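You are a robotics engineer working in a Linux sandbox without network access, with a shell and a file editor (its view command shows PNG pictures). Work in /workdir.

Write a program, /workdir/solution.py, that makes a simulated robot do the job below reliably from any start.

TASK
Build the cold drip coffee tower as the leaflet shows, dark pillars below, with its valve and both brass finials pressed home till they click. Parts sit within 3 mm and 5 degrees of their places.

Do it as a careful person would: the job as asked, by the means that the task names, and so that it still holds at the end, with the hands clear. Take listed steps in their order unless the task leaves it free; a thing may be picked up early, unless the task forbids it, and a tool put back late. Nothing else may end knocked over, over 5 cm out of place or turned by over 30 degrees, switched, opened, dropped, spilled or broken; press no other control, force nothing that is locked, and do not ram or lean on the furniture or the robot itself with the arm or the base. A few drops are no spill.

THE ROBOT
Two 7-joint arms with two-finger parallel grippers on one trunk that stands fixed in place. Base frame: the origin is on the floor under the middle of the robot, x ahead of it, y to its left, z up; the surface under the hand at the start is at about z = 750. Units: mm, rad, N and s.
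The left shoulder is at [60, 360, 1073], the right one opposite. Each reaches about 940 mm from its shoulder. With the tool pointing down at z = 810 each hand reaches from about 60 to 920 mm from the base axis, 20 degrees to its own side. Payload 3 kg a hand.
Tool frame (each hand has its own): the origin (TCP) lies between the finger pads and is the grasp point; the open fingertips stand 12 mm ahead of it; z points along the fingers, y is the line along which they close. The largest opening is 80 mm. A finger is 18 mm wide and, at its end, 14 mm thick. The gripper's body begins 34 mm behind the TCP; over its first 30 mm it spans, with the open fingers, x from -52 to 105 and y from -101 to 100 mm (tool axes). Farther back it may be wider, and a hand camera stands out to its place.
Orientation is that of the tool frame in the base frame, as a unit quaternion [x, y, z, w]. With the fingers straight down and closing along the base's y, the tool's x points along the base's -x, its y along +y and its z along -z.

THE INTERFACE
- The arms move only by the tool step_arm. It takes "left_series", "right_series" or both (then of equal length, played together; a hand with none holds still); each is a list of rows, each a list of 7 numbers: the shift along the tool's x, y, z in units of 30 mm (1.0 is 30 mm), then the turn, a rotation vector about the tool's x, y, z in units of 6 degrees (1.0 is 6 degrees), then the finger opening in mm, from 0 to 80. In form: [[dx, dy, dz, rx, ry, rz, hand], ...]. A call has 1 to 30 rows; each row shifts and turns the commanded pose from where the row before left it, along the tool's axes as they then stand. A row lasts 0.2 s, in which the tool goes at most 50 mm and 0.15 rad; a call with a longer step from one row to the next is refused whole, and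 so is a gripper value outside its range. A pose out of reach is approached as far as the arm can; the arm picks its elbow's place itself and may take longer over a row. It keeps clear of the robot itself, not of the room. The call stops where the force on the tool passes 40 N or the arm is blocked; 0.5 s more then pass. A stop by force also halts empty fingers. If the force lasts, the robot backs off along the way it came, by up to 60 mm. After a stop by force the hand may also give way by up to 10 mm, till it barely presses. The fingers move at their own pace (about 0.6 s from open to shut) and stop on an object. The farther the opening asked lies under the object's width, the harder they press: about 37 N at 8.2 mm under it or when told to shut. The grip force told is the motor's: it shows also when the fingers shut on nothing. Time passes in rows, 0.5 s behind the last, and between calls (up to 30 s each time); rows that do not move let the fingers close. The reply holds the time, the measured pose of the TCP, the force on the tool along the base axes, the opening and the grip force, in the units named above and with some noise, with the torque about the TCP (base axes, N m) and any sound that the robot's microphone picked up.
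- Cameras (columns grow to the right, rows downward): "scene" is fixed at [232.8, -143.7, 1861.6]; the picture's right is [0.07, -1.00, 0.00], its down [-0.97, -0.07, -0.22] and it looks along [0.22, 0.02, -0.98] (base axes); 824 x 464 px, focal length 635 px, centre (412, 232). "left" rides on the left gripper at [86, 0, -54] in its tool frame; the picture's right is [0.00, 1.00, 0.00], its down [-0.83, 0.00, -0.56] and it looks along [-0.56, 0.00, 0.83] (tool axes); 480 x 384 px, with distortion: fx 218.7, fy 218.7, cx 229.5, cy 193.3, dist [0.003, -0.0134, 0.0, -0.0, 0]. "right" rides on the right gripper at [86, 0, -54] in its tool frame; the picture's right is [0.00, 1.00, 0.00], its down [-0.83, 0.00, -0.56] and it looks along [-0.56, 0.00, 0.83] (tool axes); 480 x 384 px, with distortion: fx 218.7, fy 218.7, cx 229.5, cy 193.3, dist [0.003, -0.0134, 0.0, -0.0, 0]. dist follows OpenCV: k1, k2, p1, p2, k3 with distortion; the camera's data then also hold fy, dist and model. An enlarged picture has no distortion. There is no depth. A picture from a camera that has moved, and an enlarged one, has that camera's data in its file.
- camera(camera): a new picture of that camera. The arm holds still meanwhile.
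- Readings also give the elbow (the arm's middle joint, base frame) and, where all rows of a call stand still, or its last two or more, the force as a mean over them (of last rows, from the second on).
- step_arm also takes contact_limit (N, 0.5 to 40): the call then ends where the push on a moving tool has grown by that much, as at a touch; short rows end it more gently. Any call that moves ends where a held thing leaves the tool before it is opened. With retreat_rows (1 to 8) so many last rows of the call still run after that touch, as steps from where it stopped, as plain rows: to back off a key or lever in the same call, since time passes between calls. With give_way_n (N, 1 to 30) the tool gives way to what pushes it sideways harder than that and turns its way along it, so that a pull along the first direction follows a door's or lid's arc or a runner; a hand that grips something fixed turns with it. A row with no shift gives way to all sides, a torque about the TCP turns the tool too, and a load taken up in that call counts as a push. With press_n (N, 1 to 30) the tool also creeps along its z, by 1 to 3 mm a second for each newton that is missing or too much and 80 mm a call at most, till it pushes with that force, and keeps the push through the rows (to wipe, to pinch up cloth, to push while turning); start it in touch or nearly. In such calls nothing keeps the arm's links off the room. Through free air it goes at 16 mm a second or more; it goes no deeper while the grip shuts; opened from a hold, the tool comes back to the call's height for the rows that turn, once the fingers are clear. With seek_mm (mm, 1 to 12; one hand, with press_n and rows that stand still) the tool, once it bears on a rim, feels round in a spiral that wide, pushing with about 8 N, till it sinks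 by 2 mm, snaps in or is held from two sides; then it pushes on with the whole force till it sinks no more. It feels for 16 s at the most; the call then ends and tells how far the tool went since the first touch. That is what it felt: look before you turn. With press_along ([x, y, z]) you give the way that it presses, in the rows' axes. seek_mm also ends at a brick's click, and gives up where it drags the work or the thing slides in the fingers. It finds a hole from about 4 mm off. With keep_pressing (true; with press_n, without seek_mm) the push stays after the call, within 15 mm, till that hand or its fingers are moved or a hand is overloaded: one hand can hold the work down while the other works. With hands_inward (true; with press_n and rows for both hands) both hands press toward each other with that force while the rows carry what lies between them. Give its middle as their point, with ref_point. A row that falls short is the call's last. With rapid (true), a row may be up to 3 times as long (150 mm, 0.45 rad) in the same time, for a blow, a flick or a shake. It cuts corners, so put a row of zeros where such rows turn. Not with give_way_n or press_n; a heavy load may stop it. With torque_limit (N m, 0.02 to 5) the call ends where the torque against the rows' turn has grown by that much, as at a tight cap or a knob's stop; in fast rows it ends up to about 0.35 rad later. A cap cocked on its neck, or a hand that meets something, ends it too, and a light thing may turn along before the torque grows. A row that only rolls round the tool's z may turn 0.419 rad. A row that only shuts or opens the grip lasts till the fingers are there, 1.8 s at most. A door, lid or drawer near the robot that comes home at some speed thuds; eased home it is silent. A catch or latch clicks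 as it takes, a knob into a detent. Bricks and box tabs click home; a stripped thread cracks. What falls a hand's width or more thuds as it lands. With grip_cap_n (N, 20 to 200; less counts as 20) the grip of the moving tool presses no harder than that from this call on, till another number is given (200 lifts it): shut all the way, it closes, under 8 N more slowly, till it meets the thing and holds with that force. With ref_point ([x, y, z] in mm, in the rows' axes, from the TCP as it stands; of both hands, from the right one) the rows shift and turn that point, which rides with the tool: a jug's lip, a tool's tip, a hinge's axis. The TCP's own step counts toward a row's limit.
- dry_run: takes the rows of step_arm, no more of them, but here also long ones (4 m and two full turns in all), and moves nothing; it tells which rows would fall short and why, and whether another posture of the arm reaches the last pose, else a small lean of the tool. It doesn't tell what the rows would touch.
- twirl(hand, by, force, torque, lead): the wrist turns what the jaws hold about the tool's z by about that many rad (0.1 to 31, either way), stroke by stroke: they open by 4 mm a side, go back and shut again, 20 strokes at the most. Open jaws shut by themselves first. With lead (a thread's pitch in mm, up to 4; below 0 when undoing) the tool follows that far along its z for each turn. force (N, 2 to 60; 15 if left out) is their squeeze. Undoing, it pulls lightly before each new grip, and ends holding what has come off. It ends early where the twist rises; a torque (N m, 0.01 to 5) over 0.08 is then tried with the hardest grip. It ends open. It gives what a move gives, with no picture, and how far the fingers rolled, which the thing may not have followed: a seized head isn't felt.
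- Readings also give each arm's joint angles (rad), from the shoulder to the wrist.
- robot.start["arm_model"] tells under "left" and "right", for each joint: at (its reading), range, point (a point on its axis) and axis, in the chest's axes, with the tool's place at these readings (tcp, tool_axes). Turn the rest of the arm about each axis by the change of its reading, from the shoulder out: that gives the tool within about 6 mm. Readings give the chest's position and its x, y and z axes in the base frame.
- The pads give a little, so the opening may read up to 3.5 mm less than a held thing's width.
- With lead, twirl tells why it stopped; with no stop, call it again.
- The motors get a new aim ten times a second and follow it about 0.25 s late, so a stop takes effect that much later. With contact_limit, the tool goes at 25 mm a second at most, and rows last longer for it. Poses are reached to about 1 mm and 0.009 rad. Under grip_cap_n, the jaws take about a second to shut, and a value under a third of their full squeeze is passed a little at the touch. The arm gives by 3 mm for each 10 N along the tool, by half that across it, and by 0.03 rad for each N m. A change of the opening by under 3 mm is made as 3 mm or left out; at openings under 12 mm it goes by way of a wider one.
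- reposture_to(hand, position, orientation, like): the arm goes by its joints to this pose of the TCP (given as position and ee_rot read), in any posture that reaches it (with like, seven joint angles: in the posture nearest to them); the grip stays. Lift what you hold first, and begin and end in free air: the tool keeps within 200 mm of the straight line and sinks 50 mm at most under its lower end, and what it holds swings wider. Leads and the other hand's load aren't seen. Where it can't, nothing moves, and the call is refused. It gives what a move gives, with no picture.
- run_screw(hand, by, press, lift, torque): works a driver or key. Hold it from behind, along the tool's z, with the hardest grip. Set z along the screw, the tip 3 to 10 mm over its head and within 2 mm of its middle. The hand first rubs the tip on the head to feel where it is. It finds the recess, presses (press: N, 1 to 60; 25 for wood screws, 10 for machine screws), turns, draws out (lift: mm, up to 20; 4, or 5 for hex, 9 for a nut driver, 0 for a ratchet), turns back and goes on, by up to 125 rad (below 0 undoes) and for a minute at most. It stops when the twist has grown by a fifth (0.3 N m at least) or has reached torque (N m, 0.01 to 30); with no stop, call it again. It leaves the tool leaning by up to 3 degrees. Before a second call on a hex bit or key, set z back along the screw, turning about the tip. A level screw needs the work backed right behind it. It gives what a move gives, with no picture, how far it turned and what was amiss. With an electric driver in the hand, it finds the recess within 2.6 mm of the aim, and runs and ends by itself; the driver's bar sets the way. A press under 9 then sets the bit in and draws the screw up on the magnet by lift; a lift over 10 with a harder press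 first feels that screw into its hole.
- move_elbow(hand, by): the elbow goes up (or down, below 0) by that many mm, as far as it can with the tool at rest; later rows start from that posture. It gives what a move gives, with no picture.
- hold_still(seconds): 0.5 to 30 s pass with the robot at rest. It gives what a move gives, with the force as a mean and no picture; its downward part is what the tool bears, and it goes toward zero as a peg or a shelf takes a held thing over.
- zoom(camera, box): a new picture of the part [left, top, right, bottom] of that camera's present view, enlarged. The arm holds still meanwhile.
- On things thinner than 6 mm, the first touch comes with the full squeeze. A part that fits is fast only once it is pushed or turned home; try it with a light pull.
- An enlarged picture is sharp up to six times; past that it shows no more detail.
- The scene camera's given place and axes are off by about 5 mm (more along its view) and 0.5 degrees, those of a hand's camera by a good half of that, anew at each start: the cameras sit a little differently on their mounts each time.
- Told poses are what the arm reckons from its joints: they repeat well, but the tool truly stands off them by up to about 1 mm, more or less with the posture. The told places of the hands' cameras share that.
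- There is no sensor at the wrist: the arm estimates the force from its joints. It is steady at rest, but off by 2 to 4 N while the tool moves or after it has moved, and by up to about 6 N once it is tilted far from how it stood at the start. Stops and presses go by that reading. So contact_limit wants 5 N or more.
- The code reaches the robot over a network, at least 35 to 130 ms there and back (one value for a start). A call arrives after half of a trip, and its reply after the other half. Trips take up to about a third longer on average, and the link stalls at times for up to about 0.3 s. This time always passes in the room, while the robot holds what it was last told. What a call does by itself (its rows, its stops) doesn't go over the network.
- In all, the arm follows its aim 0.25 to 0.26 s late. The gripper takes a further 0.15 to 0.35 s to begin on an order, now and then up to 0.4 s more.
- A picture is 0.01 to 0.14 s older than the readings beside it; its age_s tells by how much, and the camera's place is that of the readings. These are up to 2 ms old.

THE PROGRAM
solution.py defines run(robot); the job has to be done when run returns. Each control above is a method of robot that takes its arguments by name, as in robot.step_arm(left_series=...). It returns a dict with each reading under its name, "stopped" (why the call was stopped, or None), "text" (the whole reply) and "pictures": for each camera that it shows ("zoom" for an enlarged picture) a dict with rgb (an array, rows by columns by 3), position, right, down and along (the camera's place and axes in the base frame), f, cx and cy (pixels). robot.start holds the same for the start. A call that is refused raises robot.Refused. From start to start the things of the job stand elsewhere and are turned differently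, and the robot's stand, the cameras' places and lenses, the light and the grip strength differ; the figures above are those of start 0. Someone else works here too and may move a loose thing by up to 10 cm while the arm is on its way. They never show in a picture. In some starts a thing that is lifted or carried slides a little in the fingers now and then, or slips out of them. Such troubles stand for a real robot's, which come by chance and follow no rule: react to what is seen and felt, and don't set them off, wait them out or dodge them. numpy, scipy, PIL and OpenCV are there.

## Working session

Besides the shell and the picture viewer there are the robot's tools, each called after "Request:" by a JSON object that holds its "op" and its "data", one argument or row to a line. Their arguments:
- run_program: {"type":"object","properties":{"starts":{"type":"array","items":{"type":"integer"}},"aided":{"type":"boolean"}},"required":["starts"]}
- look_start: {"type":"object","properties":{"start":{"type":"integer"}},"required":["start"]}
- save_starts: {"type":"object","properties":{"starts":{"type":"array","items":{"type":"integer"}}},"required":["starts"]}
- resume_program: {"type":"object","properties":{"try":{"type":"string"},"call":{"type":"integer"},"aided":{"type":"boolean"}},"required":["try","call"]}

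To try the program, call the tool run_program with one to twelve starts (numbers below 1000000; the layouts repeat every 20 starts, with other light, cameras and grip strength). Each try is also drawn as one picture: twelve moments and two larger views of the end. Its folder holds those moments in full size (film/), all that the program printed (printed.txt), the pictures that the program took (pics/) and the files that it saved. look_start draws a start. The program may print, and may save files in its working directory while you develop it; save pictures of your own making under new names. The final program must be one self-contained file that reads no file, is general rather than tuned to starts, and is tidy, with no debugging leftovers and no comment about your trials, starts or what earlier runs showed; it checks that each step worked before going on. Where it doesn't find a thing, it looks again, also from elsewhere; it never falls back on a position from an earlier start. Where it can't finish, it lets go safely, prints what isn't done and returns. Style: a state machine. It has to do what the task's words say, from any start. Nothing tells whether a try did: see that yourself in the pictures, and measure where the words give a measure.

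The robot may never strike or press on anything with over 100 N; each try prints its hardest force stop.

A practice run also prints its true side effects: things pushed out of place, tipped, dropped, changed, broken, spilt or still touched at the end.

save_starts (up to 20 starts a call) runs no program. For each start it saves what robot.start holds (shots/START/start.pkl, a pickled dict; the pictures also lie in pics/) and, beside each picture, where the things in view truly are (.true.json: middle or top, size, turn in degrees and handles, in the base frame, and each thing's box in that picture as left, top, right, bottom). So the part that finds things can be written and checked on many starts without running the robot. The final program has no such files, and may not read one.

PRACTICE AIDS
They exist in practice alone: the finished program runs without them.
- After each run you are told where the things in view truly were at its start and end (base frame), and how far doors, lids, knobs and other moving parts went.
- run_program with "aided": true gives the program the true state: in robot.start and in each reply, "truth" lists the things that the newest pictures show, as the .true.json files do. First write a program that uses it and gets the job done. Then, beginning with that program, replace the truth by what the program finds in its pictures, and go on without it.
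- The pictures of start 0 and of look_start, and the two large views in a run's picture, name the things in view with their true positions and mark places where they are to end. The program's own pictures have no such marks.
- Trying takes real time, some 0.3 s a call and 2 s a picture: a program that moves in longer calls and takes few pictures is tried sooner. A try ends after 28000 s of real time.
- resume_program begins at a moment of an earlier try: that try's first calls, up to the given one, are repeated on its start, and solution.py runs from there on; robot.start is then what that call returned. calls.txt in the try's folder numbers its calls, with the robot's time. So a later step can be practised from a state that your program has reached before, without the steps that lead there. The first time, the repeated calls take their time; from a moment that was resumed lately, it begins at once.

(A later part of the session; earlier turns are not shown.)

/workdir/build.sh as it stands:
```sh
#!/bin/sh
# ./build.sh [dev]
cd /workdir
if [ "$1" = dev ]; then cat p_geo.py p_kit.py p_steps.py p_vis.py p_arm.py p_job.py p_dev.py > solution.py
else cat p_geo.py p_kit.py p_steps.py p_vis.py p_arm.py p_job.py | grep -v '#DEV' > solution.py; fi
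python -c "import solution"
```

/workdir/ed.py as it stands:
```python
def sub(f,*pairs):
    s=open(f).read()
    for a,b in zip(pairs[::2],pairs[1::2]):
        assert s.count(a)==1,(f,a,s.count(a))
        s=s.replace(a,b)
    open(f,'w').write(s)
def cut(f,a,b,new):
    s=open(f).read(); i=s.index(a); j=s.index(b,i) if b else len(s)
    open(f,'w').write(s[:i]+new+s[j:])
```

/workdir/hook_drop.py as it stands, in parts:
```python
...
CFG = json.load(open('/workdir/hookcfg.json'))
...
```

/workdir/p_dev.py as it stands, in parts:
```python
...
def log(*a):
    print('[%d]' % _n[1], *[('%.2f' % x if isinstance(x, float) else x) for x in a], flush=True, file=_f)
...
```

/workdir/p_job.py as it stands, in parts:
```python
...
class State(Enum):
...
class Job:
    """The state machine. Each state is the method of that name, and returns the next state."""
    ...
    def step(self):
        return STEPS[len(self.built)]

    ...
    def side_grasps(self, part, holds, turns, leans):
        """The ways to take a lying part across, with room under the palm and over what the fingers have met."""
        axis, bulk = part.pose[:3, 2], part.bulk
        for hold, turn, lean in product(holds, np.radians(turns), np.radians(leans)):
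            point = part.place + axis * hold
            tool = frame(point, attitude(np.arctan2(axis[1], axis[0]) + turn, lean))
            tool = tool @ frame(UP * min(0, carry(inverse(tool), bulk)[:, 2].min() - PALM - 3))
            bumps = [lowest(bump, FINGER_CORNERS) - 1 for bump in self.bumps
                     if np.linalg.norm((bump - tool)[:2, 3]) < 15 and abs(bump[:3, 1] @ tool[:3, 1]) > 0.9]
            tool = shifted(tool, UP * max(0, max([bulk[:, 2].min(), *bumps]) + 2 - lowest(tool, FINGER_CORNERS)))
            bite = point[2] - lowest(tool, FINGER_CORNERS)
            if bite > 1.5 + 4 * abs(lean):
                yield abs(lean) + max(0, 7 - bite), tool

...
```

Request:
{"op": "run_program", "data": {
  "starts": [60,64,75,52],
  "aided": true
}}

```text
start 60: the program ran to its end; ended at 595 s after 368 calls; force stops 0; side effects: none; picture: runs/036_start60/film.png
truly, at the start (base frame, mm): drip tower foot middle [611.0, -44.0, 766.0], turned -96.0 degrees; tower deck middle [561.0, 345.0, 766.0], turned -91.0 degrees; tower deck middle [477.0, 346.0, 766.0], turned -91.0 degrees; long dark pillar middle [563.0, 228.0, 812.0], turned -91.0 degrees; long dark pillar middle [562.0, 165.0, 812.0], turned -91.0 degrees; short pale pillar middle [497.0, 230.0, 802.0], turned -91.0 degrees; short pale pillar middle [496.0, 166.0, 802.0], turned -91.0 degrees; white drip spreader middle [422.0, 171.0, 762.0], turned -91.0 degrees; glass carafe middle [539.0, -288.0, 786.0], turned -92.0 degrees; black drip catcher middle [435.0, -284.0, 762.0], turned -92.0 degrees; glass brew cylinder middle [535.0, -388.0, 782.0], turned -92.0 degrees; steel coffee filter middle [431.0, -384.0, 778.0], turned -92.0 degrees; glass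 water tank middle [531.0, -492.0, 785.0], turned -92.0 degrees; wooden tank cover middle [427.0, -488.0, 765.0], turned -92.0 degrees; brass finial middle [412.0, 397.0, 767.0], turned -91.0 degrees; brass finial middle [411.0, 335.0, 767.0], turned -91.0 degrees
truly, at the end (base frame, mm): drip tower foot middle [611.0, -44.0, 766.0], turned -96.0 degrees; tower deck middle [611.0, -44.0, 863.0], turned -96.0 degrees; tower deck middle [477.0, 346.0, 766.0], turned -91.0 degrees; long dark pillar middle [605.0, -106.0, 824.0], turned -91.0 degrees; long dark pillar middle [617.0, 17.0, 824.0], turned -66.0 degrees; short pale pillar middle [605.0, -106.0, 916.0], turned -105.0 degrees; short pale pillar middle [617.0, 17.0, 916.0], turned -25.0 degrees; white drip spreader middle [611.0, -43.0, 920.0], turned -1.0 degrees; glass carafe middle [612.0, -45.0, 798.0], turned -89.0 degrees; black drip catcher middle [612.0, -45.0, 831.0], turned -119.0 degrees; glass brew cylinder middle [612.0, -44.0, 882.0], turned -89.0 degrees; steel coffee filter middle [612.0, -44.0, 894.0], turned -93.0 degrees; glass water tank middle [531.0, -492.0, 785.0], turned -92.0 degrees; wooden tank cover middle [427.0, -488.0, 765.0], turned -92.0 degrees; brass finial middle [412.0, 397.0, 767.0], turned -91.0 degrees; brass finial middle [411.0, 335.0, 767.0], turned -91.0 degrees

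start 64: the program ran to its end; ended at 743 s after 431 calls; force stops 0; side effects: none; picture: runs/036_start64/film.png
truly, at the start (base frame, mm): drip tower foot middle [500.0, -95.0, 766.0], turned -90.0 degrees; tower deck middle [453.0, 280.0, 766.0], turned -91.0 degrees; tower deck middle [369.0, 282.0, 766.0], turned -91.0 degrees; long dark pillar middle [455.0, 164.0, 812.0], turned -91.0 degrees; long dark pillar middle [453.0, 100.0, 812.0], turned -91.0 degrees; short pale pillar middle [389.0, 165.0, 802.0], turned -91.0 degrees; short pale pillar middle [387.0, 101.0, 802.0], turned -91.0 degrees; white drip spreader middle [313.0, 107.0, 762.0], turned -91.0 degrees; glass carafe middle [440.0, -251.0, 786.0], turned -90.0 degrees; black drip catcher middle [336.0, -251.0, 762.0], turned -90.0 degrees; glass brew cylinder middle [440.0, -351.0, 782.0], turned -90.0 degrees; steel coffee filter middle [336.0, -351.0, 778.0], turned -90.0 degrees; glass water tank middle [440.0, -455.0, 785.0], turned -90.0 degrees; wooden tank cover middle [336.0, -455.0, 765.0], turned -90.0 degrees; brass finial middle [304.0, 333.0, 767.0], turned -91.0 degrees; brass finial middle [303.0, 271.0, 767.0], turned -91.0 degrees
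truly, at the end (base frame, mm): drip tower foot middle [500.0, -95.0, 766.0], turned -90.0 degrees; tower deck middle [500.0, -95.0, 863.0], turned -90.0 degrees; tower deck middle [369.0, 282.0, 766.0], turned -91.0 degrees; long dark pillar middle [500.0, -157.0, 824.0], turned -90.0 degrees; long dark pillar middle [500.0, -33.0, 824.0], turned -64.0 degrees; short pale pillar middle [500.0, -157.0, 916.0], turned -130.0 degrees; short pale pillar middle [500.0, -33.0, 916.0], turned 160.0 degrees; white drip spreader middle [499.0, -95.0, 920.0], turned -49.0 degrees; glass carafe middle [500.0, -95.0, 798.0], turned -93.0 degrees; black drip catcher middle [500.0, -95.0, 831.0], turned -122.0 degrees; glass brew cylinder middle [500.0, -94.0, 882.0], turned -93.0 degrees; steel coffee filter middle [500.0, -95.0, 894.0], turned -96.0 degrees; glass water tank middle [440.0, -455.0, 785.0], turned -90.0 degrees; wooden tank cover middle [336.0, -455.0, 765.0], turned -90.0 degrees; brass finial middle [304.0, 333.0, 767.0], turned -91.0 degrees; brass finial middle [303.0, 271.0, 767.0], turned -91.0 degrees

start 75: the program ran to its end; ended at 618 s after 387 calls; force stops 0; side effects: none; picture: runs/036_start75/film.png
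truly, at the start (base frame, mm): drip tower foot middle [500.0, 55.0, 766.0], turned -90.0 degrees; tower deck middle [445.0, 440.0, 766.0], turned -88.0 degrees; tower deck middle [361.0, 437.0, 766.0], turned -88.0 degrees; long dark pillar middle [453.0, 324.0, 812.0], turned -88.0 degrees; long dark pillar middle [455.0, 260.0, 812.0], turned -88.0 degrees; short pale pillar middle [387.0, 322.0, 802.0], turned -88.0 degrees; short pale pillar middle [389.0, 258.0, 802.0], turned -88.0 degrees; white drip spreader middle [314.0, 259.0, 762.0], turned -88.0 degrees; glass carafe middle [435.0, -125.0, 786.0], turned -90.0 degrees; black drip catcher middle [331.0, -126.0, 762.0], turned -90.0 degrees; glass brew cylinder middle [436.0, -225.0, 782.0], turned -90.0 degrees; steel coffee filter middle [332.0, -226.0, 778.0], turned -90.0 degrees; glass water tank middle [436.0, -329.0, 785.0], turned -90.0 degrees; wooden tank cover middle [332.0, -330.0, 765.0], turned -90.0 degrees; brass finial middle [295.0, 423.0, 767.0], turned -88.0 degrees; brass drip valve middle [313.0, 323.0, 797.0], turned -88.0 degrees
truly, at the end (base frame, mm): drip tower foot middle [500.0, 55.0, 766.0], turned -90.0 degrees; tower deck middle [500.0, 56.0, 863.0], turned -90.0 degrees; tower deck middle [361.0, 437.0, 766.0], turned -88.0 degrees; long dark pillar middle [500.0, -7.0, 824.0], turned -87.0 degrees; long dark pillar middle [500.0, 117.0, 824.0], turned -58.0 degrees; short pale pillar middle [500.0, -7.0, 916.0], turned -64.0 degrees; short pale pillar middle [500.0, 117.0, 916.0], turned 20.0 degrees; white drip spreader middle [499.0, 56.0, 920.0], turned 5.0 degrees; glass carafe middle [500.0, 56.0, 798.0], turned -87.0 degrees; black drip catcher middle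 [500.0, 56.0, 831.0], turned -138.0 degrees; glass brew cylinder middle [500.0, 56.0, 882.0], turned -93.0 degrees; steel coffee filter middle [500.0, 56.0, 894.0], turned -92.0 degrees; glass water tank middle [436.0, -329.0, 785.0], turned -90.0 degrees; wooden tank cover middle [332.0, -330.0, 765.0], turned -90.0 degrees; tower leaflet middle [705.0, 55.0, 883.0], turned -90.0 degrees; green ice cream ball middle [631.0, -188.0, 779.0], turned -50.0 degrees

start 52: the program ran to its end; ended at 635 s after 386 calls; force stops 0; side effects: none; picture: runs/036_start52/film.png
truly, at the start (base frame, mm): drip tower foot middle [711.0, -49.0, 766.0], turned -104.0 degrees; tower deck middle [644.0, 325.0, 766.0], turned -87.0 degrees; tower deck middle [560.0, 320.0, 766.0], turned -87.0 degrees; long dark pillar middle [654.0, 209.0, 812.0], turned -87.0 degrees; long dark pillar middle [658.0, 145.0, 812.0], turned -87.0 degrees; short pale pillar middle [588.0, 205.0, 802.0], turned -87.0 degrees; short pale pillar middle [592.0, 142.0, 802.0], turned -87.0 degrees; white drip spreader middle [518.0, 141.0, 762.0], turned -87.0 degrees; glass carafe middle [635.0, -235.0, 786.0], turned -91.0 degrees; black drip catcher middle [531.0, -233.0, 762.0], turned -91.0 degrees; glass brew cylinder middle [634.0, -335.0, 782.0], turned -91.0 degrees; steel coffee filter middle [530.0, -333.0, 778.0], turned -91.0 degrees; glass water tank middle [632.0, -439.0, 785.0], turned -91.0 degrees; wooden tank cover middle [528.0, -437.0, 765.0], turned -91.0 degrees; brass finial middle [491.0, 366.0, 767.0], turned -87.0 degrees; brass finial middle [495.0, 304.0, 767.0], turned -87.0 degrees
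truly, at the end (base frame, mm): drip tower foot middle [711.0, -49.0, 766.0], turned -104.0 degrees; tower deck middle [712.0, -50.0, 863.0], turned -104.0 degrees; tower deck middle [560.0, 320.0, 766.0], turned -87.0 degrees; long dark pillar middle [697.0, -110.0, 824.0], turned -89.0 degrees; long dark pillar middle [726.0, 11.0, 824.0], turned -72.0 degrees; short pale pillar middle [697.0, -110.0, 916.0], turned -140.0 degrees; short pale pillar middle [726.0, 11.0, 916.0], turned 18.0 degrees; white drip spreader middle [713.0, -50.0, 920.0], turned 62.0 degrees; glass carafe middle [711.0, -50.0, 798.0], turned -94.0 degrees; black drip catcher middle [712.0, -50.0, 831.0], turned -124.0 degrees; glass brew cylinder middle [712.0, -50.0, 882.0], turned -88.0 degrees; steel coffee filter middle [712.0, -50.0, 894.0], turned -83.0 degrees; glass water tank middle [632.0, -439.0, 785.0], turned -91.0 degrees; brass finial middle [491.0, 366.0, 767.0], turned -87.0 degrees; brass finial middle [495.0, 304.0, 767.0], turned -87.0 degrees; brass drip valve middle [514.0, 205.0, 797.0], turned -87.0 degrees
Step 4: a move was stopped (stopped in row 4 (left hand): the held thing left the tool; the commanded pose is now the measured one).
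Step 4: the dark pillar slipped out of the fingers.
```

```bash
cd /workdir; rm -f hook.py; for r in runs/036_*; do echo "## $r"; sed -n '/HOOK crowd/,$p' $r/log.txt | grep -E 'HOOK|==|room|SETBACK|touch|set down|check|TEXT' | cut -c1-150; done
```

```text
## runs/036_start52
[255] HOOK crowd -13.71 40.97
[268] set down [ 0.55 -0.12 -0.28] [-0.6  2.2  3.7]
[270] HOOK crowd 46.82 47.34
[282] set down [ 0.54 -0.28 -0.56] [0.7 0.6 0.7]
[289] == drip spreader left 30.00 10.00 -0.00 cost 71.84 [711.27 -49.22 933.18]
[289] room pale pillar [(67, 'drip spreader'), (13, 'pale pillar'), (54, 'pale pillar')]
[293] == pale pillar left -45.00 0.00 -0.00
[305] set down [ 1.93 -0.74 -0.24] [-1.   0.7  0.2]
[311] == drip spreader left -90.00 30.00 60.00 cost 12.26 [711.28 -49.22 934.7 ]
[334] check 0.67 [-0.32 -0.9   0.11] 0.35
[337] == pale pillar right 0.00 0.00 -0.00
[360] check 0.96 [-0.41  0.01 -0.51] 0.42
[363] == pale pillar right 0.00 0.00 -0.00
[386] check 0.96 [0.12 0.11 0.28] 0.23
## runs/036_start60
[237] HOOK crowd -30.10 41.10
[250] set down [0.57 0.38 0.17] [-0.9 -0.5  0. ]
[252] HOOK crowd 55.95 46.50
[264] set down [-0.65 -0.14  0.98] [-0.5 -0.1 -1. ]
[271] == drip spreader left -75.00 0.00 0.00 cost 67.38 [611.88 -44.29 932.2 ]
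[271] room pale pillar [(62, 'drip spreader'), (13, 'pale pillar')]
[274] == pale pillar left -30.00 0.00 -0.00
[286] set down [1.16 0.13 0.67] [ 0.4  0.7 -1.3]
[292] == drip spreader left -90.00 30.00 -0.00 cost 13.23 [611.88 -44.29 935.1 ]
[315] check 0.72 [-0.83  0.44 -0.34] 0.63
[318] == pale pillar right -0.00 0.00 -0.00
[341] check 0.97 [-0.58 -0.34 -0.07] 0.46
[345] == pale pillar left -15.00 0.00 0.00
[368] check 0.95 [0.18 0.09 0.5 ] 0.23
## runs/036_start64
[281] HOOK crowd -35.54 36.32
[294] set down [0.31 0.19 0.27] [0.5 0.8 1.3]
[296] HOOK crowd 38.01 42.04
[308] set down [-0.79 -0.27  0.17] [-0.3  1.   1.2]
[315] == drip spreader left 15.00 10.00 -0.00 cost 80.75 [499.31 -94.97 933.09]
[315] room pale pillar [(76, 'drip spreader'), (54, 'pale pillar'), (69, 'pale pillar')]
[318] == pale pillar left 45.00 0.00 -0.00
[330] set down [ 1.26 -0.75  0.5 ] [-0.5 -0.7  1.6]
[336] == drip spreader left -90.00 25.00 -0.00 cost 53.78 [499.31 -94.97 934.39]
[336] room pale pillar [(49, 'drip spreader'), (4, 'pale pillar')]
[339] == pale pillar left -0.00 0.00 30.00
[351] set down [0.24 1.49 0.21] [-0.7  0.7  1.8]
[356] == drip spreader left -45.00 0.00 -0.00
[379] check 0.81 [-0.73 -0.28 -0.17] 0.44
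[383] == pale pillar right 30.00 0.00 -0.00
[406] check 0.96 [-0.68  0.3  -0.03] 0.38
[408] == pale pillar right -0.00 0.00 0.00
[431] check 0.95 [-0.44  0.4  -0.32] 0.36
## runs/036_start75
[258] HOOK crowd -18.16 36.73
[270] set down [ 0.73  0.78 -0.  ] [-0.3 -1.1  3.4]
[272] HOOK crowd 38.27 46.93
[284] set down [1.19 0.53 0.06] [-1.5 -1.5  5.5]
[292] == drip spreader right 30.00 10.00 -0.00 cost 74.57 [500.2   56.18 933.56]
[292] room pale pillar [(70, 'drip spreader'), (16, 'pale pillar'), (62, 'pale pillar')]
[296] == pale pillar left -60.00 10.00 0.00
[308] set down [ 1.07 -1.25 -0.23] [ 0.3 -2.5  1.5]
[314] == drip spreader left -90.00 30.00 0.00 cost 15.53 [500.2   56.18 935.08]
[337] check 0.73 [-0.65  0.33 -0.3 ] 0.21
[339] == pale pillar left 0.00 0.00 -0.00
[362] check 0.96 [-0.42 -0.03  0.35] 0.39
[364] == pale pillar left -0.00 10.00 0.00
[387] check 0.93 [-0.44  0.1  -1.01] 0.52
```

```bash
cd /workdir && python - <<'E'
from ed import *
sub('p_job.py','if bite > 1.5 + 4 * abs(lean):','if bite > 10 * abs(lean) - 2.5:')
E
cp hook_drop.py hook.py; cat >> hook.py <<'E'
_press = Job.press
def _nopress(self):
    if self.step.clicks and len(self.built) in CFG.get('nopress', []):
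        log('HOOK no press')
        return State.RELEASE
    return _press(self)
Job.press = _nopress
E
cp hook.py hook_drop2.py; echo '{"random":[[12],[13]],"forced":1.0,"drops":{},"until":18,"nopress":[13,15]}' > hookcfg.json; ./build.sh dev; ls -d runs/033*
```

```text
runs/033_start42
runs/033_start43
runs/033_start47
runs/033_start52
```

Request:
{"op": "run_program", "data": {
  "starts": [38,25,43,52,47,41],
  "aided": true
}}

```text
start 38: the program ran to its end; ended at 1127 s after 605 calls; force stops 1, the hardest at 40 N; side effects: none; picture: runs/037_start38/film.png
truly, at the start (base frame, mm): drip tower foot middle [601.0, 100.0, 766.0], turned -96.0 degrees; tower deck middle [550.0, 480.0, 766.0], turned -92.0 degrees; tower deck middle [466.0, 483.0, 766.0], turned -92.0 degrees; long dark pillar middle [550.0, 364.0, 812.0], turned -92.0 degrees; long dark pillar middle [548.0, 300.0, 812.0], turned -92.0 degrees; short pale pillar middle [484.0, 366.0, 802.0], turned -92.0 degrees; short pale pillar middle [482.0, 302.0, 802.0], turned -92.0 degrees; white drip spreader middle [408.0, 309.0, 762.0], turned -92.0 degrees; glass carafe middle [529.0, -81.0, 786.0], turned -90.0 degrees; black drip catcher middle [425.0, -80.0, 762.0], turned -90.0 degrees; glass brew cylinder middle [528.0, -181.0, 782.0], turned -90.0 degrees; steel coffee filter middle [424.0, -180.0, 778.0], turned -90.0 degrees; glass water tank middle [527.0, -285.0, 785.0], turned -90.0 degrees; wooden tank cover middle [423.0, -284.0, 765.0], turned -90.0 degrees; brass finial middle [402.0, 535.0, 767.0], turned -92.0 degrees; brass finial middle [400.0, 473.0, 767.0], turned -92.0 degrees
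truly, at the end (base frame, mm): drip tower foot middle [601.0, 100.0, 766.0], turned -96.0 degrees; tower deck middle [601.0, 99.0, 863.0], turned -96.0 degrees; tower deck middle [601.0, 99.0, 945.0], turned -97.0 degrees; long dark pillar middle [594.0, 38.0, 824.0], turned -90.0 degrees; long dark pillar middle [608.0, 161.0, 824.0], turned -125.0 degrees; short pale pillar middle [594.0, 38.0, 916.0], turned -92.0 degrees; short pale pillar middle [608.0, 161.0, 916.0], turned -122.0 degrees; white drip spreader middle [602.0, 99.0, 920.0], turned -135.0 degrees; glass carafe middle [600.0, 99.0, 798.0], turned -94.0 degrees; black drip catcher middle [600.0, 99.0, 831.0], turned -136.0 degrees; glass brew cylinder middle [602.0, 99.0, 882.0], turned -93.0 degrees; steel coffee filter middle [601.0, 99.0, 894.0], turned -87.0 degrees; glass water tank middle [601.0, 100.0, 967.0], turned -90.0 degrees; wooden tank cover middle [601.0, 100.0, 1002.0], turned -87.0 degrees; brass finial middle [594.0, 38.0, 963.0], turned -68.0 degrees; brass finial middle [608.0, 161.0, 963.0], turned -65.0 degrees
Step 13: test drop.
Step 14: the finial is not where it was.
Step 14: test drop.
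Step 14: the fingers don't get down to the finial.
Step 14: the fingers don't get down to the finial.
The tower is built.

start 25: the program ran to its end; ended at 1003 s after 586 calls; force stops 0; side effects: none; picture: runs/037_start25/film.png
truly, at the start (base frame, mm): drip tower foot middle [663.0, 0.0, 766.0], turned -87.0 degrees; tower deck middle [594.0, 371.0, 766.0], turned -91.0 degrees; tower deck middle [510.0, 372.0, 766.0], turned -91.0 degrees; long dark pillar middle [596.0, 255.0, 812.0], turned -91.0 degrees; long dark pillar middle [594.0, 191.0, 812.0], turned -91.0 degrees; short pale pillar middle [530.0, 256.0, 802.0], turned -91.0 degrees; short pale pillar middle [528.0, 192.0, 802.0], turned -91.0 degrees; white drip spreader middle [455.0, 197.0, 762.0], turned -91.0 degrees; glass carafe middle [576.0, -212.0, 786.0], turned -89.0 degrees; black drip catcher middle [472.0, -214.0, 762.0], turned -89.0 degrees; glass brew cylinder middle [578.0, -311.0, 782.0], turned -89.0 degrees; steel coffee filter middle [474.0, -314.0, 778.0], turned -89.0 degrees; glass water tank middle [580.0, -415.0, 785.0], turned -89.0 degrees; wooden tank cover middle [476.0, -418.0, 765.0], turned -89.0 degrees; brass finial middle [445.0, 423.0, 767.0], turned -91.0 degrees; brass finial middle [444.0, 361.0, 767.0], turned -91.0 degrees
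truly, at the end (base frame, mm): drip tower foot middle [663.0, 0.0, 766.0], turned -87.0 degrees; tower deck middle [663.0, 0.0, 863.0], turned -87.0 degrees; tower deck middle [663.0, 0.0, 945.0], turned -87.0 degrees; long dark pillar middle [666.0, -62.0, 824.0], turned -91.0 degrees; long dark pillar middle [660.0, 62.0, 824.0], turned -58.0 degrees; short pale pillar middle [666.0, -62.0, 916.0], turned -90.0 degrees; short pale pillar middle [660.0, 62.0, 916.0], turned -64.0 degrees; white drip spreader middle [663.0, 0.0, 920.0], turned -134.0 degrees; glass carafe middle [663.0, 1.0, 798.0], turned -92.0 degrees; black drip catcher middle [663.0, 1.0, 831.0], turned -62.0 degrees; glass brew cylinder middle [663.0, 0.0, 882.0], turned -92.0 degrees; steel coffee filter middle [663.0, 0.0, 894.0], turned -97.0 degrees; glass water tank middle [663.0, 0.0, 967.0], turned -86.0 degrees; wooden tank cover middle [662.0, 0.0, 1002.0], turned -79.0 degrees; brass finial middle [666.0, -62.0, 963.0], turned -68.0 degrees; brass finial middle [660.0, 62.0, 963.0], turned -158.0 degrees
Step 13: test drop.
Step 14: test drop.
The tower is built.

start 43: the program ran to its end; ended at 1012 s after 577 calls; force stops 0; side effects: none; picture: runs/037_start43/film.png
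truly, at the start (base frame, mm): drip tower foot middle [500.0, -45.0, 766.0], turned -90.0 degrees; tower deck middle [456.0, 304.0, 766.0], turned -89.0 degrees; tower deck middle [372.0, 303.0, 766.0], turned -89.0 degrees; long dark pillar middle [461.0, 188.0, 812.0], turned -89.0 degrees; long dark pillar middle [462.0, 124.0, 812.0], turned -89.0 degrees; short pale pillar middle [395.0, 188.0, 802.0], turned -89.0 degrees; short pale pillar middle [396.0, 124.0, 802.0], turned -89.0 degrees; white drip spreader middle [322.0, 127.0, 762.0], turned -89.0 degrees; glass carafe middle [440.0, -236.0, 786.0], turned -92.0 degrees; glass brew cylinder middle [436.0, -336.0, 782.0], turned -92.0 degrees; glass water tank middle [433.0, -440.0, 785.0], turned -92.0 degrees; brass finial middle [305.0, 353.0, 767.0], turned -89.0 degrees; brass finial middle [306.0, 291.0, 767.0], turned -89.0 degrees; brass drip valve middle [321.0, 191.0, 797.0], turned -89.0 degrees; green ice cream ball middle [631.0, -288.0, 779.0], turned -50.0 degrees; blue ice cream ball middle [613.0, -320.0, 779.0], turned -10.0 degrees
truly, at the end (base frame, mm): drip tower foot middle [500.0, -45.0, 766.0], turned -90.0 degrees; tower deck middle [500.0, -45.0, 863.0], turned -90.0 degrees; tower deck middle [500.0, -45.0, 945.0], turned -90.0 degrees; long dark pillar middle [500.0, -107.0, 824.0], turned -93.0 degrees; long dark pillar middle [500.0, 17.0, 824.0], turned -56.0 degrees; short pale pillar middle [500.0, -107.0, 916.0], turned -87.0 degrees; short pale pillar middle [500.0, 17.0, 916.0], turned -60.0 degrees; white drip spreader middle [500.0, -45.0, 920.0], turned -135.0 degrees; glass carafe middle [500.0, -45.0, 798.0], turned -92.0 degrees; black drip catcher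 middle [500.0, -46.0, 831.0], turned -125.0 degrees; glass brew cylinder middle [500.0, -45.0, 882.0], turned -89.0 degrees; steel coffee filter middle [500.0, -45.0, 894.0], turned -92.0 degrees; glass water tank middle [500.0, -45.0, 967.0], turned -95.0 degrees; wooden tank cover middle [500.0, -45.0, 1002.0], turned -94.0 degrees; brass finial middle [500.0, -107.0, 963.0], turned -68.0 degrees; brass finial middle [500.0, 17.0, 963.0], turned -68.0 degrees
Step 13: test drop.
Step 14: test drop.
Step 14: the fingers don't get down to the finial.
The tower is built.

start 52: the program ran to its end; ended at 1440 s after 633 calls; force stops 0; side effects: dt finial a on the floor; picture: runs/037_start52/film.png
truly, at the start (base frame, mm): drip tower foot middle [711.0, -49.0, 766.0], turned -104.0 degrees; tower deck middle [644.0, 325.0, 766.0], turned -87.0 degrees; tower deck middle [560.0, 320.0, 766.0], turned -87.0 degrees; long dark pillar middle [654.0, 209.0, 812.0], turned -87.0 degrees; long dark pillar middle [658.0, 145.0, 812.0], turned -87.0 degrees; short pale pillar middle [588.0, 205.0, 802.0], turned -87.0 degrees; short pale pillar middle [592.0, 142.0, 802.0], turned -87.0 degrees; white drip spreader middle [518.0, 141.0, 762.0], turned -87.0 degrees; glass carafe middle [635.0, -235.0, 786.0], turned -91.0 degrees; black drip catcher middle [531.0, -233.0, 762.0], turned -91.0 degrees; glass brew cylinder middle [634.0, -335.0, 782.0], turned -91.0 degrees; steel coffee filter middle [530.0, -333.0, 778.0], turned -91.0 degrees; glass water tank middle [632.0, -439.0, 785.0], turned -91.0 degrees; wooden tank cover middle [528.0, -437.0, 765.0], turned -91.0 degrees; brass finial middle [491.0, 366.0, 767.0], turned -87.0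 degrees; brass finial middle [495.0, 304.0, 767.0], turned -87.0 degrees
truly, at the end (base frame, mm): drip tower foot middle [711.0, -49.0, 766.0], turned -104.0 degrees; tower deck middle [711.0, -49.0, 863.0], turned -104.0 degrees; tower deck middle [711.0, -49.0, 945.0], turned -104.0 degrees; long dark pillar middle [696.0, -109.0, 824.0], turned -87.0 degrees; long dark pillar middle [726.0, 11.0, 824.0], turned -57.0 degrees; short pale pillar middle [697.0, -110.0, 916.0], turned -90.0 degrees; short pale pillar middle [726.0, 11.0, 916.0], turned -57.0 degrees; white drip spreader middle [711.0, -50.0, 920.0], turned -132.0 degrees; glass carafe middle [711.0, -49.0, 798.0], turned -88.0 degrees; black drip catcher middle [711.0, -49.0, 831.0], turned -118.0 degrees; glass brew cylinder middle [712.0, -49.0, 882.0], turned -91.0 degrees; steel coffee filter middle [711.0, -49.0, 894.0], turned -87.0 degrees; glass water tank middle [632.0, -439.0, 785.0], turned -91.0 degrees; wooden tank cover middle [528.0, -437.0, 765.0], turned -91.0 degrees; brass finial middle [456.0, -340.0, 13.0], turned 75.0 degrees; brass finial middle [726.0, 11.0, 964.0], turned -22.0 degrees
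Step 13: test drop.
Step 13: the fingers don't get down to the finial.
Step 14: test drop.
Step 14: the fingers don't get down to the finial.
Step 14: the fingers don't get down to the finial.
Step 14: a move was stopped (stopped in row 6 (right hand): the held thing left the tool; the commanded pose is now the measured one).
Step 14: the finial slipped out of the fingers.
The finial is not to be found.
Not done: finial, water tank, valve, tank cover.

start 47: the program ran to its end; ended at 1186 s after 611 calls; force stops 1, the hardest at 40 N; side effects: none; picture: runs/037_start47/film.png
truly, at the start (base frame, mm): drip tower foot middle [600.0, 55.0, 766.0], turned -90.0 degrees; tower deck middle [551.0, 410.0, 766.0], turned -88.0 degrees; tower deck middle [467.0, 407.0, 766.0], turned -88.0 degrees; long dark pillar middle [559.0, 295.0, 812.0], turned -88.0 degrees; long dark pillar middle [562.0, 231.0, 812.0], turned -88.0 degrees; short pale pillar middle [493.0, 292.0, 802.0], turned -88.0 degrees; short pale pillar middle [496.0, 228.0, 802.0], turned -88.0 degrees; white drip spreader middle [422.0, 229.0, 762.0], turned -88.0 degrees; glass carafe middle [542.0, -153.0, 786.0], turned -93.0 degrees; black drip catcher middle [438.0, -147.0, 762.0], turned -93.0 degrees; glass brew cylinder middle [536.0, -253.0, 782.0], turned -93.0 degrees; steel coffee filter middle [432.0, -247.0, 778.0], turned -93.0 degrees; glass water tank middle [530.0, -357.0, 785.0], turned -93.0 degrees; wooden tank cover middle [426.0, -351.0, 765.0], turned -93.0 degrees; brass finial middle [399.0, 455.0, 767.0], turned -88.0 degrees; brass finial middle [402.0, 393.0, 767.0], turned -88.0 degrees
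truly, at the end (base frame, mm): drip tower foot middle [600.0, 55.0, 766.0], turned -90.0 degrees; tower deck middle [601.0, 54.0, 863.0], turned -90.0 degrees; tower deck middle [600.0, 55.0, 945.0], turned -90.0 degrees; long dark pillar middle [600.0, -7.0, 824.0], turned -86.0 degrees; long dark pillar middle [600.0, 117.0, 824.0], turned -58.0 degrees; short pale pillar middle [600.0, -7.0, 916.0], turned -90.0 degrees; short pale pillar middle [600.0, 117.0, 916.0], turned -60.0 degrees; white drip spreader middle [601.0, 55.0, 920.0], turned -135.0 degrees; glass carafe middle [599.0, 55.0, 798.0], turned -81.0 degrees; black drip catcher middle [599.0, 55.0, 831.0], turned -123.0 degrees; glass brew cylinder middle [601.0, 55.0, 882.0], turned -93.0 degrees; steel coffee filter middle [600.0, 55.0, 894.0], turned -97.0 degrees; glass water tank middle [600.0, 55.0, 967.0], turned -91.0 degrees; wooden tank cover middle [600.0, 54.0, 1002.0], turned -93.0 degrees; brass finial middle [600.0, -7.0, 963.0], turned 23.0 degrees; brass finial middle [600.0, 117.0, 963.0], turned -112.0 degrees
Step 2: the carafe does not rest as it seemed to.
Step 13: test drop.
Step 13: the fingers don't get down to the finial.
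Step 13: a move was stopped (stopped in row 6 (left hand): the force on the tool changed by as much as was asked; the commanded pose now lies on the row's line, as far along as the tool got).
Step 14: test drop.
The tower is built.

start 41: the program ran to its end; ended at 1383 s after 677 calls; force stops 5, the hardest at 40 N; side effects: none; picture: runs/037_start41/film.png
truly, at the start (base frame, mm): drip tower foot middle [511.0, -105.0, 766.0], turned -98.0 degrees; tower deck middle [463.0, 278.0, 766.0], turned -90.0 degrees; tower deck middle [379.0, 278.0, 766.0], turned -90.0 degrees; long dark pillar middle [467.0, 162.0, 812.0], turned -90.0 degrees; long dark pillar middle [467.0, 98.0, 812.0], turned -90.0 degrees; short pale pillar middle [401.0, 162.0, 802.0], turned -90.0 degrees; short pale pillar middle [401.0, 98.0, 802.0], turned -90.0 degrees; white drip spreader middle [327.0, 102.0, 762.0], turned -90.0 degrees; glass carafe middle [432.0, -284.0, 786.0], turned -87.0 degrees; black drip catcher middle [328.0, -289.0, 762.0], turned -87.0 degrees; glass brew cylinder middle [437.0, -383.0, 782.0], turned -87.0 degrees; steel coffee filter middle [333.0, -389.0, 778.0], turned -87.0 degrees; glass water tank middle [442.0, -487.0, 785.0], turned -87.0 degrees; wooden tank cover middle [338.0, -492.0, 765.0], turned -87.0 degrees; brass finial middle [313.0, 328.0, 767.0], turned -90.0 degrees; brass finial middle [313.0, 266.0, 767.0], turned -90.0 degrees
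truly, at the end (base frame, mm): drip tower foot middle [511.0, -105.0, 766.0], turned -98.0 degrees; tower deck middle [511.0, -105.0, 863.0], turned -98.0 degrees; tower deck middle [511.0, -105.0, 945.0], turned -98.0 degrees; long dark pillar middle [502.0, -166.0, 824.0], turned -90.0 degrees; long dark pillar middle [519.0, -43.0, 824.0], turned -57.0 degrees; short pale pillar middle [502.0, -167.0, 916.0], turned -91.0 degrees; short pale pillar middle [519.0, -43.0, 916.0], turned -121.0 degrees; white drip spreader middle [511.0, -105.0, 920.0], turned -135.0 degrees; glass carafe middle [511.0, -105.0, 798.0], turned -90.0 degrees; black drip catcher middle [511.0, -104.0, 831.0], turned -61.0 degrees; glass brew cylinder middle [511.0, -104.0, 882.0], turned -90.0 degrees; steel coffee filter middle [511.0, -104.0, 894.0], turned -83.0 degrees; glass water tank middle [360.0, -95.0, 781.0], turned -91.0 degrees; wooden tank cover middle [338.0, -493.0, 765.0], turned -87.0 degrees; brass finial middle [519.0, -43.0, 964.0], turned -93.0 degrees; brass finial middle [343.0, 246.0, 764.0], turned -121.0 degrees
right hand): the force on the tool changed by as much as was asked; the commanded pose now lies on the row's line, as far along as the tool got).
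Step 14: a move was stopped (stopped in row 4 (left hand): the force on the tool changed by as much as was asked; the commanded pose now lies on the row's line, as far along as the tool got).
Step 14: a move was stopped (stopped in row 4 (right hand): the force on the tool changed by as much as was asked; the commanded pose now lies on the row's line, as far along as the tool got).
Step 14: a move was stopped (stopped in row 4 (left hand): the force on the tool changed by as much as was asked; the commanded pose now lies on the row's line, as far along as the tool got).
Step 14: a move was stopped (stopped in row 4 (right hand): the force on the tool changed by as much as was asked; the commanded pose now lies on the row's line, as far along as the tool got).
Step 14: a move was stopped (stopped in row 4 (left hand): the force on the tool passed its limit at 40 N (the readings are from after the stop); the commanded pose is now the measured one).
Step 14: a move was stopped (stopped in row 5 (right hand): the force on the tool changed by as much as was asked; the commanded pose now lies on the row's line, as far along as the tool got).
Step 14: a move was stopped (stopped in row 4 (left hand): the force on the tool passed its limit at 40 N (the readings are from after the stop); the commanded pose is now the measured one).
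Step 14: a move was stopped (stopped in row 3 (left hand): the force on the tool passed its limit at 40 N (the readings are from after the stop); the commanded pose is now the measured one).
Step 14: a move was stopped (stopped in row 4 (left hand): the force on the tool changed by as much as was asked; the commanded pose now lies on the row's line, as far along as the tool got).
Step 14: a move was stopped (stopped in row 2 (left hand): the force on the tool changed by as much as was asked; the commanded pose now lies on the row's line, as far along as the tool got).
Step 14: a move was stopped (stopped in row 2 (left hand): the force on the tool changed by as much as was asked; the commanded pose now lies on the row's line, as far along as the tool got).
Step 14: a move was stopped (stopped in row 3 (right hand): the force on the tool changed by as much as was asked; the commanded pose now lies on the row's line, as far along as the tool got).
Not done: finial, water tank, valve, tank cover.
```

```bash
cd /workdir && rm -f hook.py; for s in 41; do echo "## $s"; sed -n '/HOOK drop/,$p' runs/037_start$s/log.txt | grep -vE ' near | rim | at |board|guide|both|joints' | sed 's/a move was stopped (stopped in/stop/; s/the force on the tool//; s/; the commanded pose.*//' | cut -c1-150 | head -90; done
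```

```text
## 41
[460] HOOK drop finial [335.1 250.4 808.8]
[463] SETBACK test drop
[474]   found finial 0.93 [336.97 263.47 763.84]
[476] hover 0.88 [ 8.32  7.94 -0.67] 0.88 0.16
[476] == finial left 0.00 20.00 0.00 cost 9.01 [520.75 -43.65 973.64]
[479] hover 0.94 [-1.17  0.46 -0.48] 0.94 0.20
[483] low 0.98 [-0.34  0.28  0.76] err [ 0.51  0.64 -0.31]
[484] width 20.00 21 [-0.9  0.3  3.3]
[487] held 0.92 [ 0.07  0.32 -0.07] [-0.27  0.18 -0.1 ] 20.00
[496]    TEXT heard: snap [[522.1, -44.4, 972.7]]
[497]  pressed 16 [ 0.03  0.08 -0.67] [-0.5  0.4 -0.1] True
[498]  centred [ 0.17 -0.02 -0.37] [-0.6  0.3  0.1]
[502] check 0.94 [-0.25  0.46 -0.77] 0.86
[505] hover 0.88 [ -5.22 -11.07  -0.38] 0.88 88.00
[505] == finial left -32.64 58.00 -0.00 cost 70.28 [ 495.57 -166.58  969.57]
[505] room finial [(65, 'finial')]
[508] hover 0.79 [-0.08  0.9  -1.23] 0.79 87.97
[509] SETBACK stop row 4 (left hand):  changed by as much as was asked
[513] hover 0.91 [ 0.06 -0.76 -0.16] 0.91 87.95
[513] == finial left -32.50 58.00 -0.00 cost 71.22 [ 495.58 -166.58  969.58]
[513] room finial [(66, 'finial')]
[516] hover 0.84 [ 0.3   0.91 -0.61] 0.84 87.90
[517] SETBACK stop row 4 (left hand):  changed by as much as was asked
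[521] hover 0.92 [-0.37 -0.91 -0.11] 0.92 87.89
[521] == finial right -32.41 58.00 -0.00 cost 65.81 [ 495.58 -166.58  969.58]
[521] room finial [(61, 'finial')]
[525] hover 0.89 [-0.16  0.66 -0.41] 0.89 87.84
[526] SETBACK stop row 4 (right hand):  changed by as much as was asked
[531] hover 0.87 [ 0.78 -1.04 -0.53] 0.87 87.80
[531] == finial left -32.71 58.00 -0.00 cost 10.52 [ 495.59 -166.58  969.59]
[534] hover 0.89 [ 0.2   0.93 -0.03] 0.89 87.77
[535] SETBACK stop row 4 (left hand):  changed by as much as was asked
[539] hover 0.92 [-1.33 -0.16 -0.41] 0.92 87.73
[539] == finial right -32.16 58.00 -0.00 cost 12.86 [ 495.6  -166.58  969.6 ]
[542] hover 0.91 [0.49 0.01 0.53] 0.91 87.68
[543] SETBACK stop row 4 (right hand):  changed by as much as was asked
[547] hover 0.88 [ 0.7  -1.02 -0.54] 0.88 87.65
[547] == finial left -32.64 58.00 -0.00 cost 16.52 [ 495.61 -166.58  969.61]
[550] hover 0.88 [0.35 1.44 0.04] 0.88 87.61
[555] hover 0.93 [-1.61 -0.61 -0.34] 0.93 87.58
[555] == finial right -32.26 58.00 -0.00 cost 18.86 [ 495.62 -166.58  969.62]
[558] hover 0.92 [0.66 0.28 0.57] 0.92 87.53
[559] SETBACK stop row 4 (right hand):  changed by as much as was asked
[563] hover 0.89 [ 1.91 -0.62 -0.38] 0.89 87.50
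[563] == finial left -32.75 58.00 -0.00 cost 22.51 [ 495.63 -166.58  969.62]
[566] hover 0.88 [-1.2   0.86 -0.14] 0.88 87.47
[571] hover 0.92 [-1.12  0.08 -0.37] 0.92 87.43
[571] == finial right -32.16 58.00 -0.00 cost 24.86 [ 495.64 -166.58  969.63]
[574] hover 0.92 [ 0.35 -0.48  0.73] 0.92 87.39
[575] SETBACK stop row 4 (right hand):  changed by as much as was asked
[579] hover 0.89 [ 1.04 -1.07 -0.46] 0.89 87.36
[579] == finial left -32.66 58.00 -0.00 cost 28.51 [ 495.66 -166.58  969.64]
[582] hover 0.86 [-0.1   1.52  0.05] 0.86 87.34
[583] SETBACK stop row 4 (left hand):  changed by as much as was asked
[587] hover 0.94 [-1.5  -0.2  -0.32] 0.94 87.31
[587] == finial right -32.20 58.00 -0.00 cost 30.86 [ 495.68 -166.58  969.64]
[587] room finial [(26, 'finial')]
[590] hover 0.93 [ 0.49 -0.29  0.94] 0.93 87.27
[591] SETBACK stop row 4 (right hand):  changed by as much as was asked
[595] hover 0.88 [ 1.01 -0.54 -0.43] 0.88 87.24
[595] == finial left -32.58 58.00 -0.00 cost 34.51 [ 495.7  -166.58  969.65]
[595] room finial [(30, 'finial')]
[598] hover 0.87 [-0.02  0.98  0.05] 0.87 87.19
[599] SETBACK stop row 4 (left hand):  changed by as much as was asked
[603] hover 0.94 [-1.21 -0.5  -0.33] 0.94 87.17
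[603] == finial right -32.17 58.00 -0.00 cost 36.85 [ 495.72 -166.58  969.66]
[603] room finial [(32, 'finial')]
[606] hover 0.91 [0.6  0.07 0.48] 0.91 87.12
[607] SETBACK stop row 4 (right hand):  changed by as much as was asked
[611] hover 0.93 [ 0.36 -1.34 -0.33] 0.93 87.09
[611] == finial left -32.46 58.00 -0.00 cost 40.51 [ 495.75 -166.58  969.66]
[611] room finial [(36, 'finial')]
[614] hover 0.88 [ 0.06  1.23 -0.11] 0.88 87.05
[619] hover 0.92 [-0.49 -0.53 -0.06] 0.92 87.03
[619] == finial right -32.39 58.00 -0.00 cost 42.85 [ 495.77 -166.58  969.67]
[619] room finial [(38, 'finial')]
[623] hover 0.94 [-0.18  0.92  0.7 ] 0.94 86.99
[624] SETBACK stop row 5 (right hand):  changed by as much as was asked
[629] hover 0.93 [ 0.2  -0.76 -0.15] 0.93 86.98
[629] == finial left -32.42 58.00 -0.00 cost 46.51 [ 495.78 -166.58  969.67]
[629] room finial [(42, 'finial')]
[632] hover 0.91 [0.59 0.71 0.01] 0.91 86.93
[637] hover 0.93 [-0.54 -0.91 -0.08] 0.93 86.91
[637] == finial left -32.53 46.00 -0.00 cost 39.16 [ 495.7  -166.58  969.69]
[637] room finial [(34, 'finial')]
[640] hover 0.94 [-0.72  1.46  1.08] 0.94 86.93
[645] hover 0.93 [ 0.73 -1.37 -0.2 ] 0.93 86.92
[645] == finial left -32.37 46.00 -0.00 cost 41.36 [ 495.7  -166.58  969.69]
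[645] room finial [(36, 'finial')]
[648] hover 0.94 [-0.54  1.46  0.77] 0.94 86.93
```

```bash
cd /workdir && for s in 52; do echo "## $s"; sed -n '/HOOK drop/,$p' runs/037_start$s/log.txt | grep -vE ' near | rim | at |board|guide|both|joints' | sed 's/a move was stopped (stopped in/stop/; s/the force on the tool//; s/; the commanded pose[^[]*//' | cut -c1-150 | head -60; done; grep -hE 'tamped|passed its limit' runs/037_start{38,25,43,47}/log.txt | cut -c1-220
```

```text
## 52
[353] HOOK drop finial [526.5 303.6 825. ]
[356] SETBACK test drop
[366]   found finial 0.93 [512.28 301.48 763.84]
[368] hover 0.93 [ 0.31 -0.76 -0.41] 0.93 87.99
[368] == finial left -134.49 87.99 -0.00 cost 4.43 [530.53 -73.83 764.  ]
[371] hover 0.95 [-0.51  0.26 -0.23] 0.95 87.97
[374] touch [ 0.08 -1.09  5.74]
[374] SETBACK the fingers don't get down to the finial
[377] hover 0.89 [ 0.95 -0.38 -0.97] 0.89 87.89
[377] == finial left -44.26 87.89 -60.00 cost 5.01 [531.41 -17.08 764.  ]
[380] hover 0.96 [ 0.58 -0.36 -0.45] 0.96 87.86
[384] low 0.96 [-0.07  0.    0.26] err [-0.26 -0.34 -0.71]
[385] width 19.50 21 [ 0.9  0.  -0.9]
[389] set down [-0.85 -0.22 -0.54] [ 1.1  1.1 -0.3]
[394] hover 0.89 [-1.08 -0.44 -0.74] 0.89 87.95
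[394] == finial right -59.68 58.00 0.00 cost 2.10 [719.31  11.79 968.84]
[397] hover 0.86 [ 0.14 -0.04 -1.31] 0.86 87.91
[401] low 0.95 [-0.05  0.21  0.5 ] err [ 0.49  0.32 -0.28]
[402] width 19.50 21 [0.2 0.9 0.1]
[406] held 0.96 [ 0.52 -0.05  0.71] [ 0.05 -0.66 -0.08] 19.50
[416]  pressed 16 [-0.2   0.4   2.16] [2.8 3.  2.3] False
[418]  pressed 22 [-0.48  0.71  2.19] [2.6 3.  2.7] False
[419]    TEXT heard: snap [[721.2, 12.1, 967.4]]
[420]  pressed 30 [ 0.24  0.88 -1.1 ] [1.4 1.6 3.9] True
[421]  centred [-0.42 -0.12 -0.92] [1.9 3.3 2.5]
[425] check 0.97 [ 0.29 -0.33  0.11] 0.49
[428] hover 0.91 [ 0.29 -0.12 -0.8 ] 0.91 0.15
[428] == finial left 0.00 10.00 0.00
[431] hover 0.97 [0.87 0.11 0.05] 0.97 0.13
[435] low 0.96 [ 0.7  -0.02 -0.14] err [-0.79 -0.2   0.32]
[436] width 19.80 21 [ 0.  -0.2 -1.5]
[439] HOOK drop finial [527.9 391.1 796.4]
[442] SETBACK test drop
[452]   found finial 0.93 [518.42 387.69 763.84]
[454] hover 0.82 [ 0.55 -0.24 -0.77] 0.82 87.94
[454] == finial left -94.06 58.00 0.00 cost 1.01 [ 689.36 -109.05  968.46]
[457] hover 0.92 [-0.6  -0.31 -1.06] 0.92 87.90
[460] touch [ 0.84 -0.57  6.76]
[460] SETBACK the fingers don't get down to the finial
[463] hover 0.96 [-0.58  0.51 -0.21] 0.96 87.80
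[463] == finial left 175.15 87.80 -0.00 cost 4.35 [530.18 -73.82 764.  ]
[466] hover 0.96 [-0.36  0.3   0.75] 0.96 87.75
[469] touch [ 0.29 -1.36  6.98]
[469] SETBACK the fingers don't get down to the finial
[473] hover 0.89 [ 0.59  0.52 -0.92] 0.89 87.71
[473] == finial left 85.54 87.71 -0.00 cost 10.52 [528.39 -75.57 771.61]
[476] hover 0.96 [ 0.53  0.82 -0.84] 0.96 87.70
[480] low 0.95 [-0.27  0.15  0.48] err [-0.07 -0.06 -0.75]
[481] width 19.10 21 [0.5 0.4 0. ]
[485] set down [-1.44 -0.66 -0.82] [ 1.4 -0.2  0. ]
[491] hover 0.79 [-4.39 -1.26 -0.75] 0.79 87.95
[491] == finial right -179.92 58.00 0.00 cost 1.73 [ 689.36 -109.05  968.46]
[494] hover 0.85 [ 0.05  0.26 -1.36] 0.85 87.91
[498] low 0.95 [0.25 0.06 0.58] err [ 0.52 -0.32 -0.19]
[499] width 19.50 21 [-0.6  1.4  1.9]
[501]    TEXT heard: thud, thud [[517.4, -77.9, 955.0]]
[501]    TEXT stopped in row 6 (right hand): the held thing left the tool[[517.4, -77.9, 955.0]]
[501] SETBACK stop row 6 (right hand): the held thing left the tool
[503] SETBACK the finial slipped out of the fingers
[405]  tamped [ 0.38 -0.63  1.3 ] [ 0.1  2.4 -0.3] True
[515]  tamped [-0.42  0.7   0.08] [-0.2  0.2 -0.8] True
[574]    TEXT stopped in row 3 (left hand): the force on the tool passed its limit at 40 N (the readings are from after the stop); the commanded pose is now the measured one [[602.7, 99.9, 1037.1]]
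[574]  tamped [ 0.88 -0.32  0.11] [ 0.4 -0.5 -2. ] True
[497]  tamped [ 0.1  -0.13 -0.49] [0.  0.2 9.8] True
[555]  tamped [ 0.36  0.29 -0.17] [ 0.7 -0.5  5.6] True
[489]  tamped [-0.99  0.28  5.11] [ 0.9 -0.7 -0.2] True
[547]  tamped [-0.16 -0.65  3.67] [1.  0.1 0.3] True
[522]  tamped [ 0.   -0.75  1.38] [-0.5 -0.3  0.4] True
[580]    TEXT stopped in row 5 (left hand): the force on the tool passed its limit at 40 N (the readings are from after the stop); the commanded pose is now the measured one [[601.2, 53.2, 1036.4]]
[580]  tamped [ 0.7  -0.7   0.15] [1.  0.5 1. ] True
```

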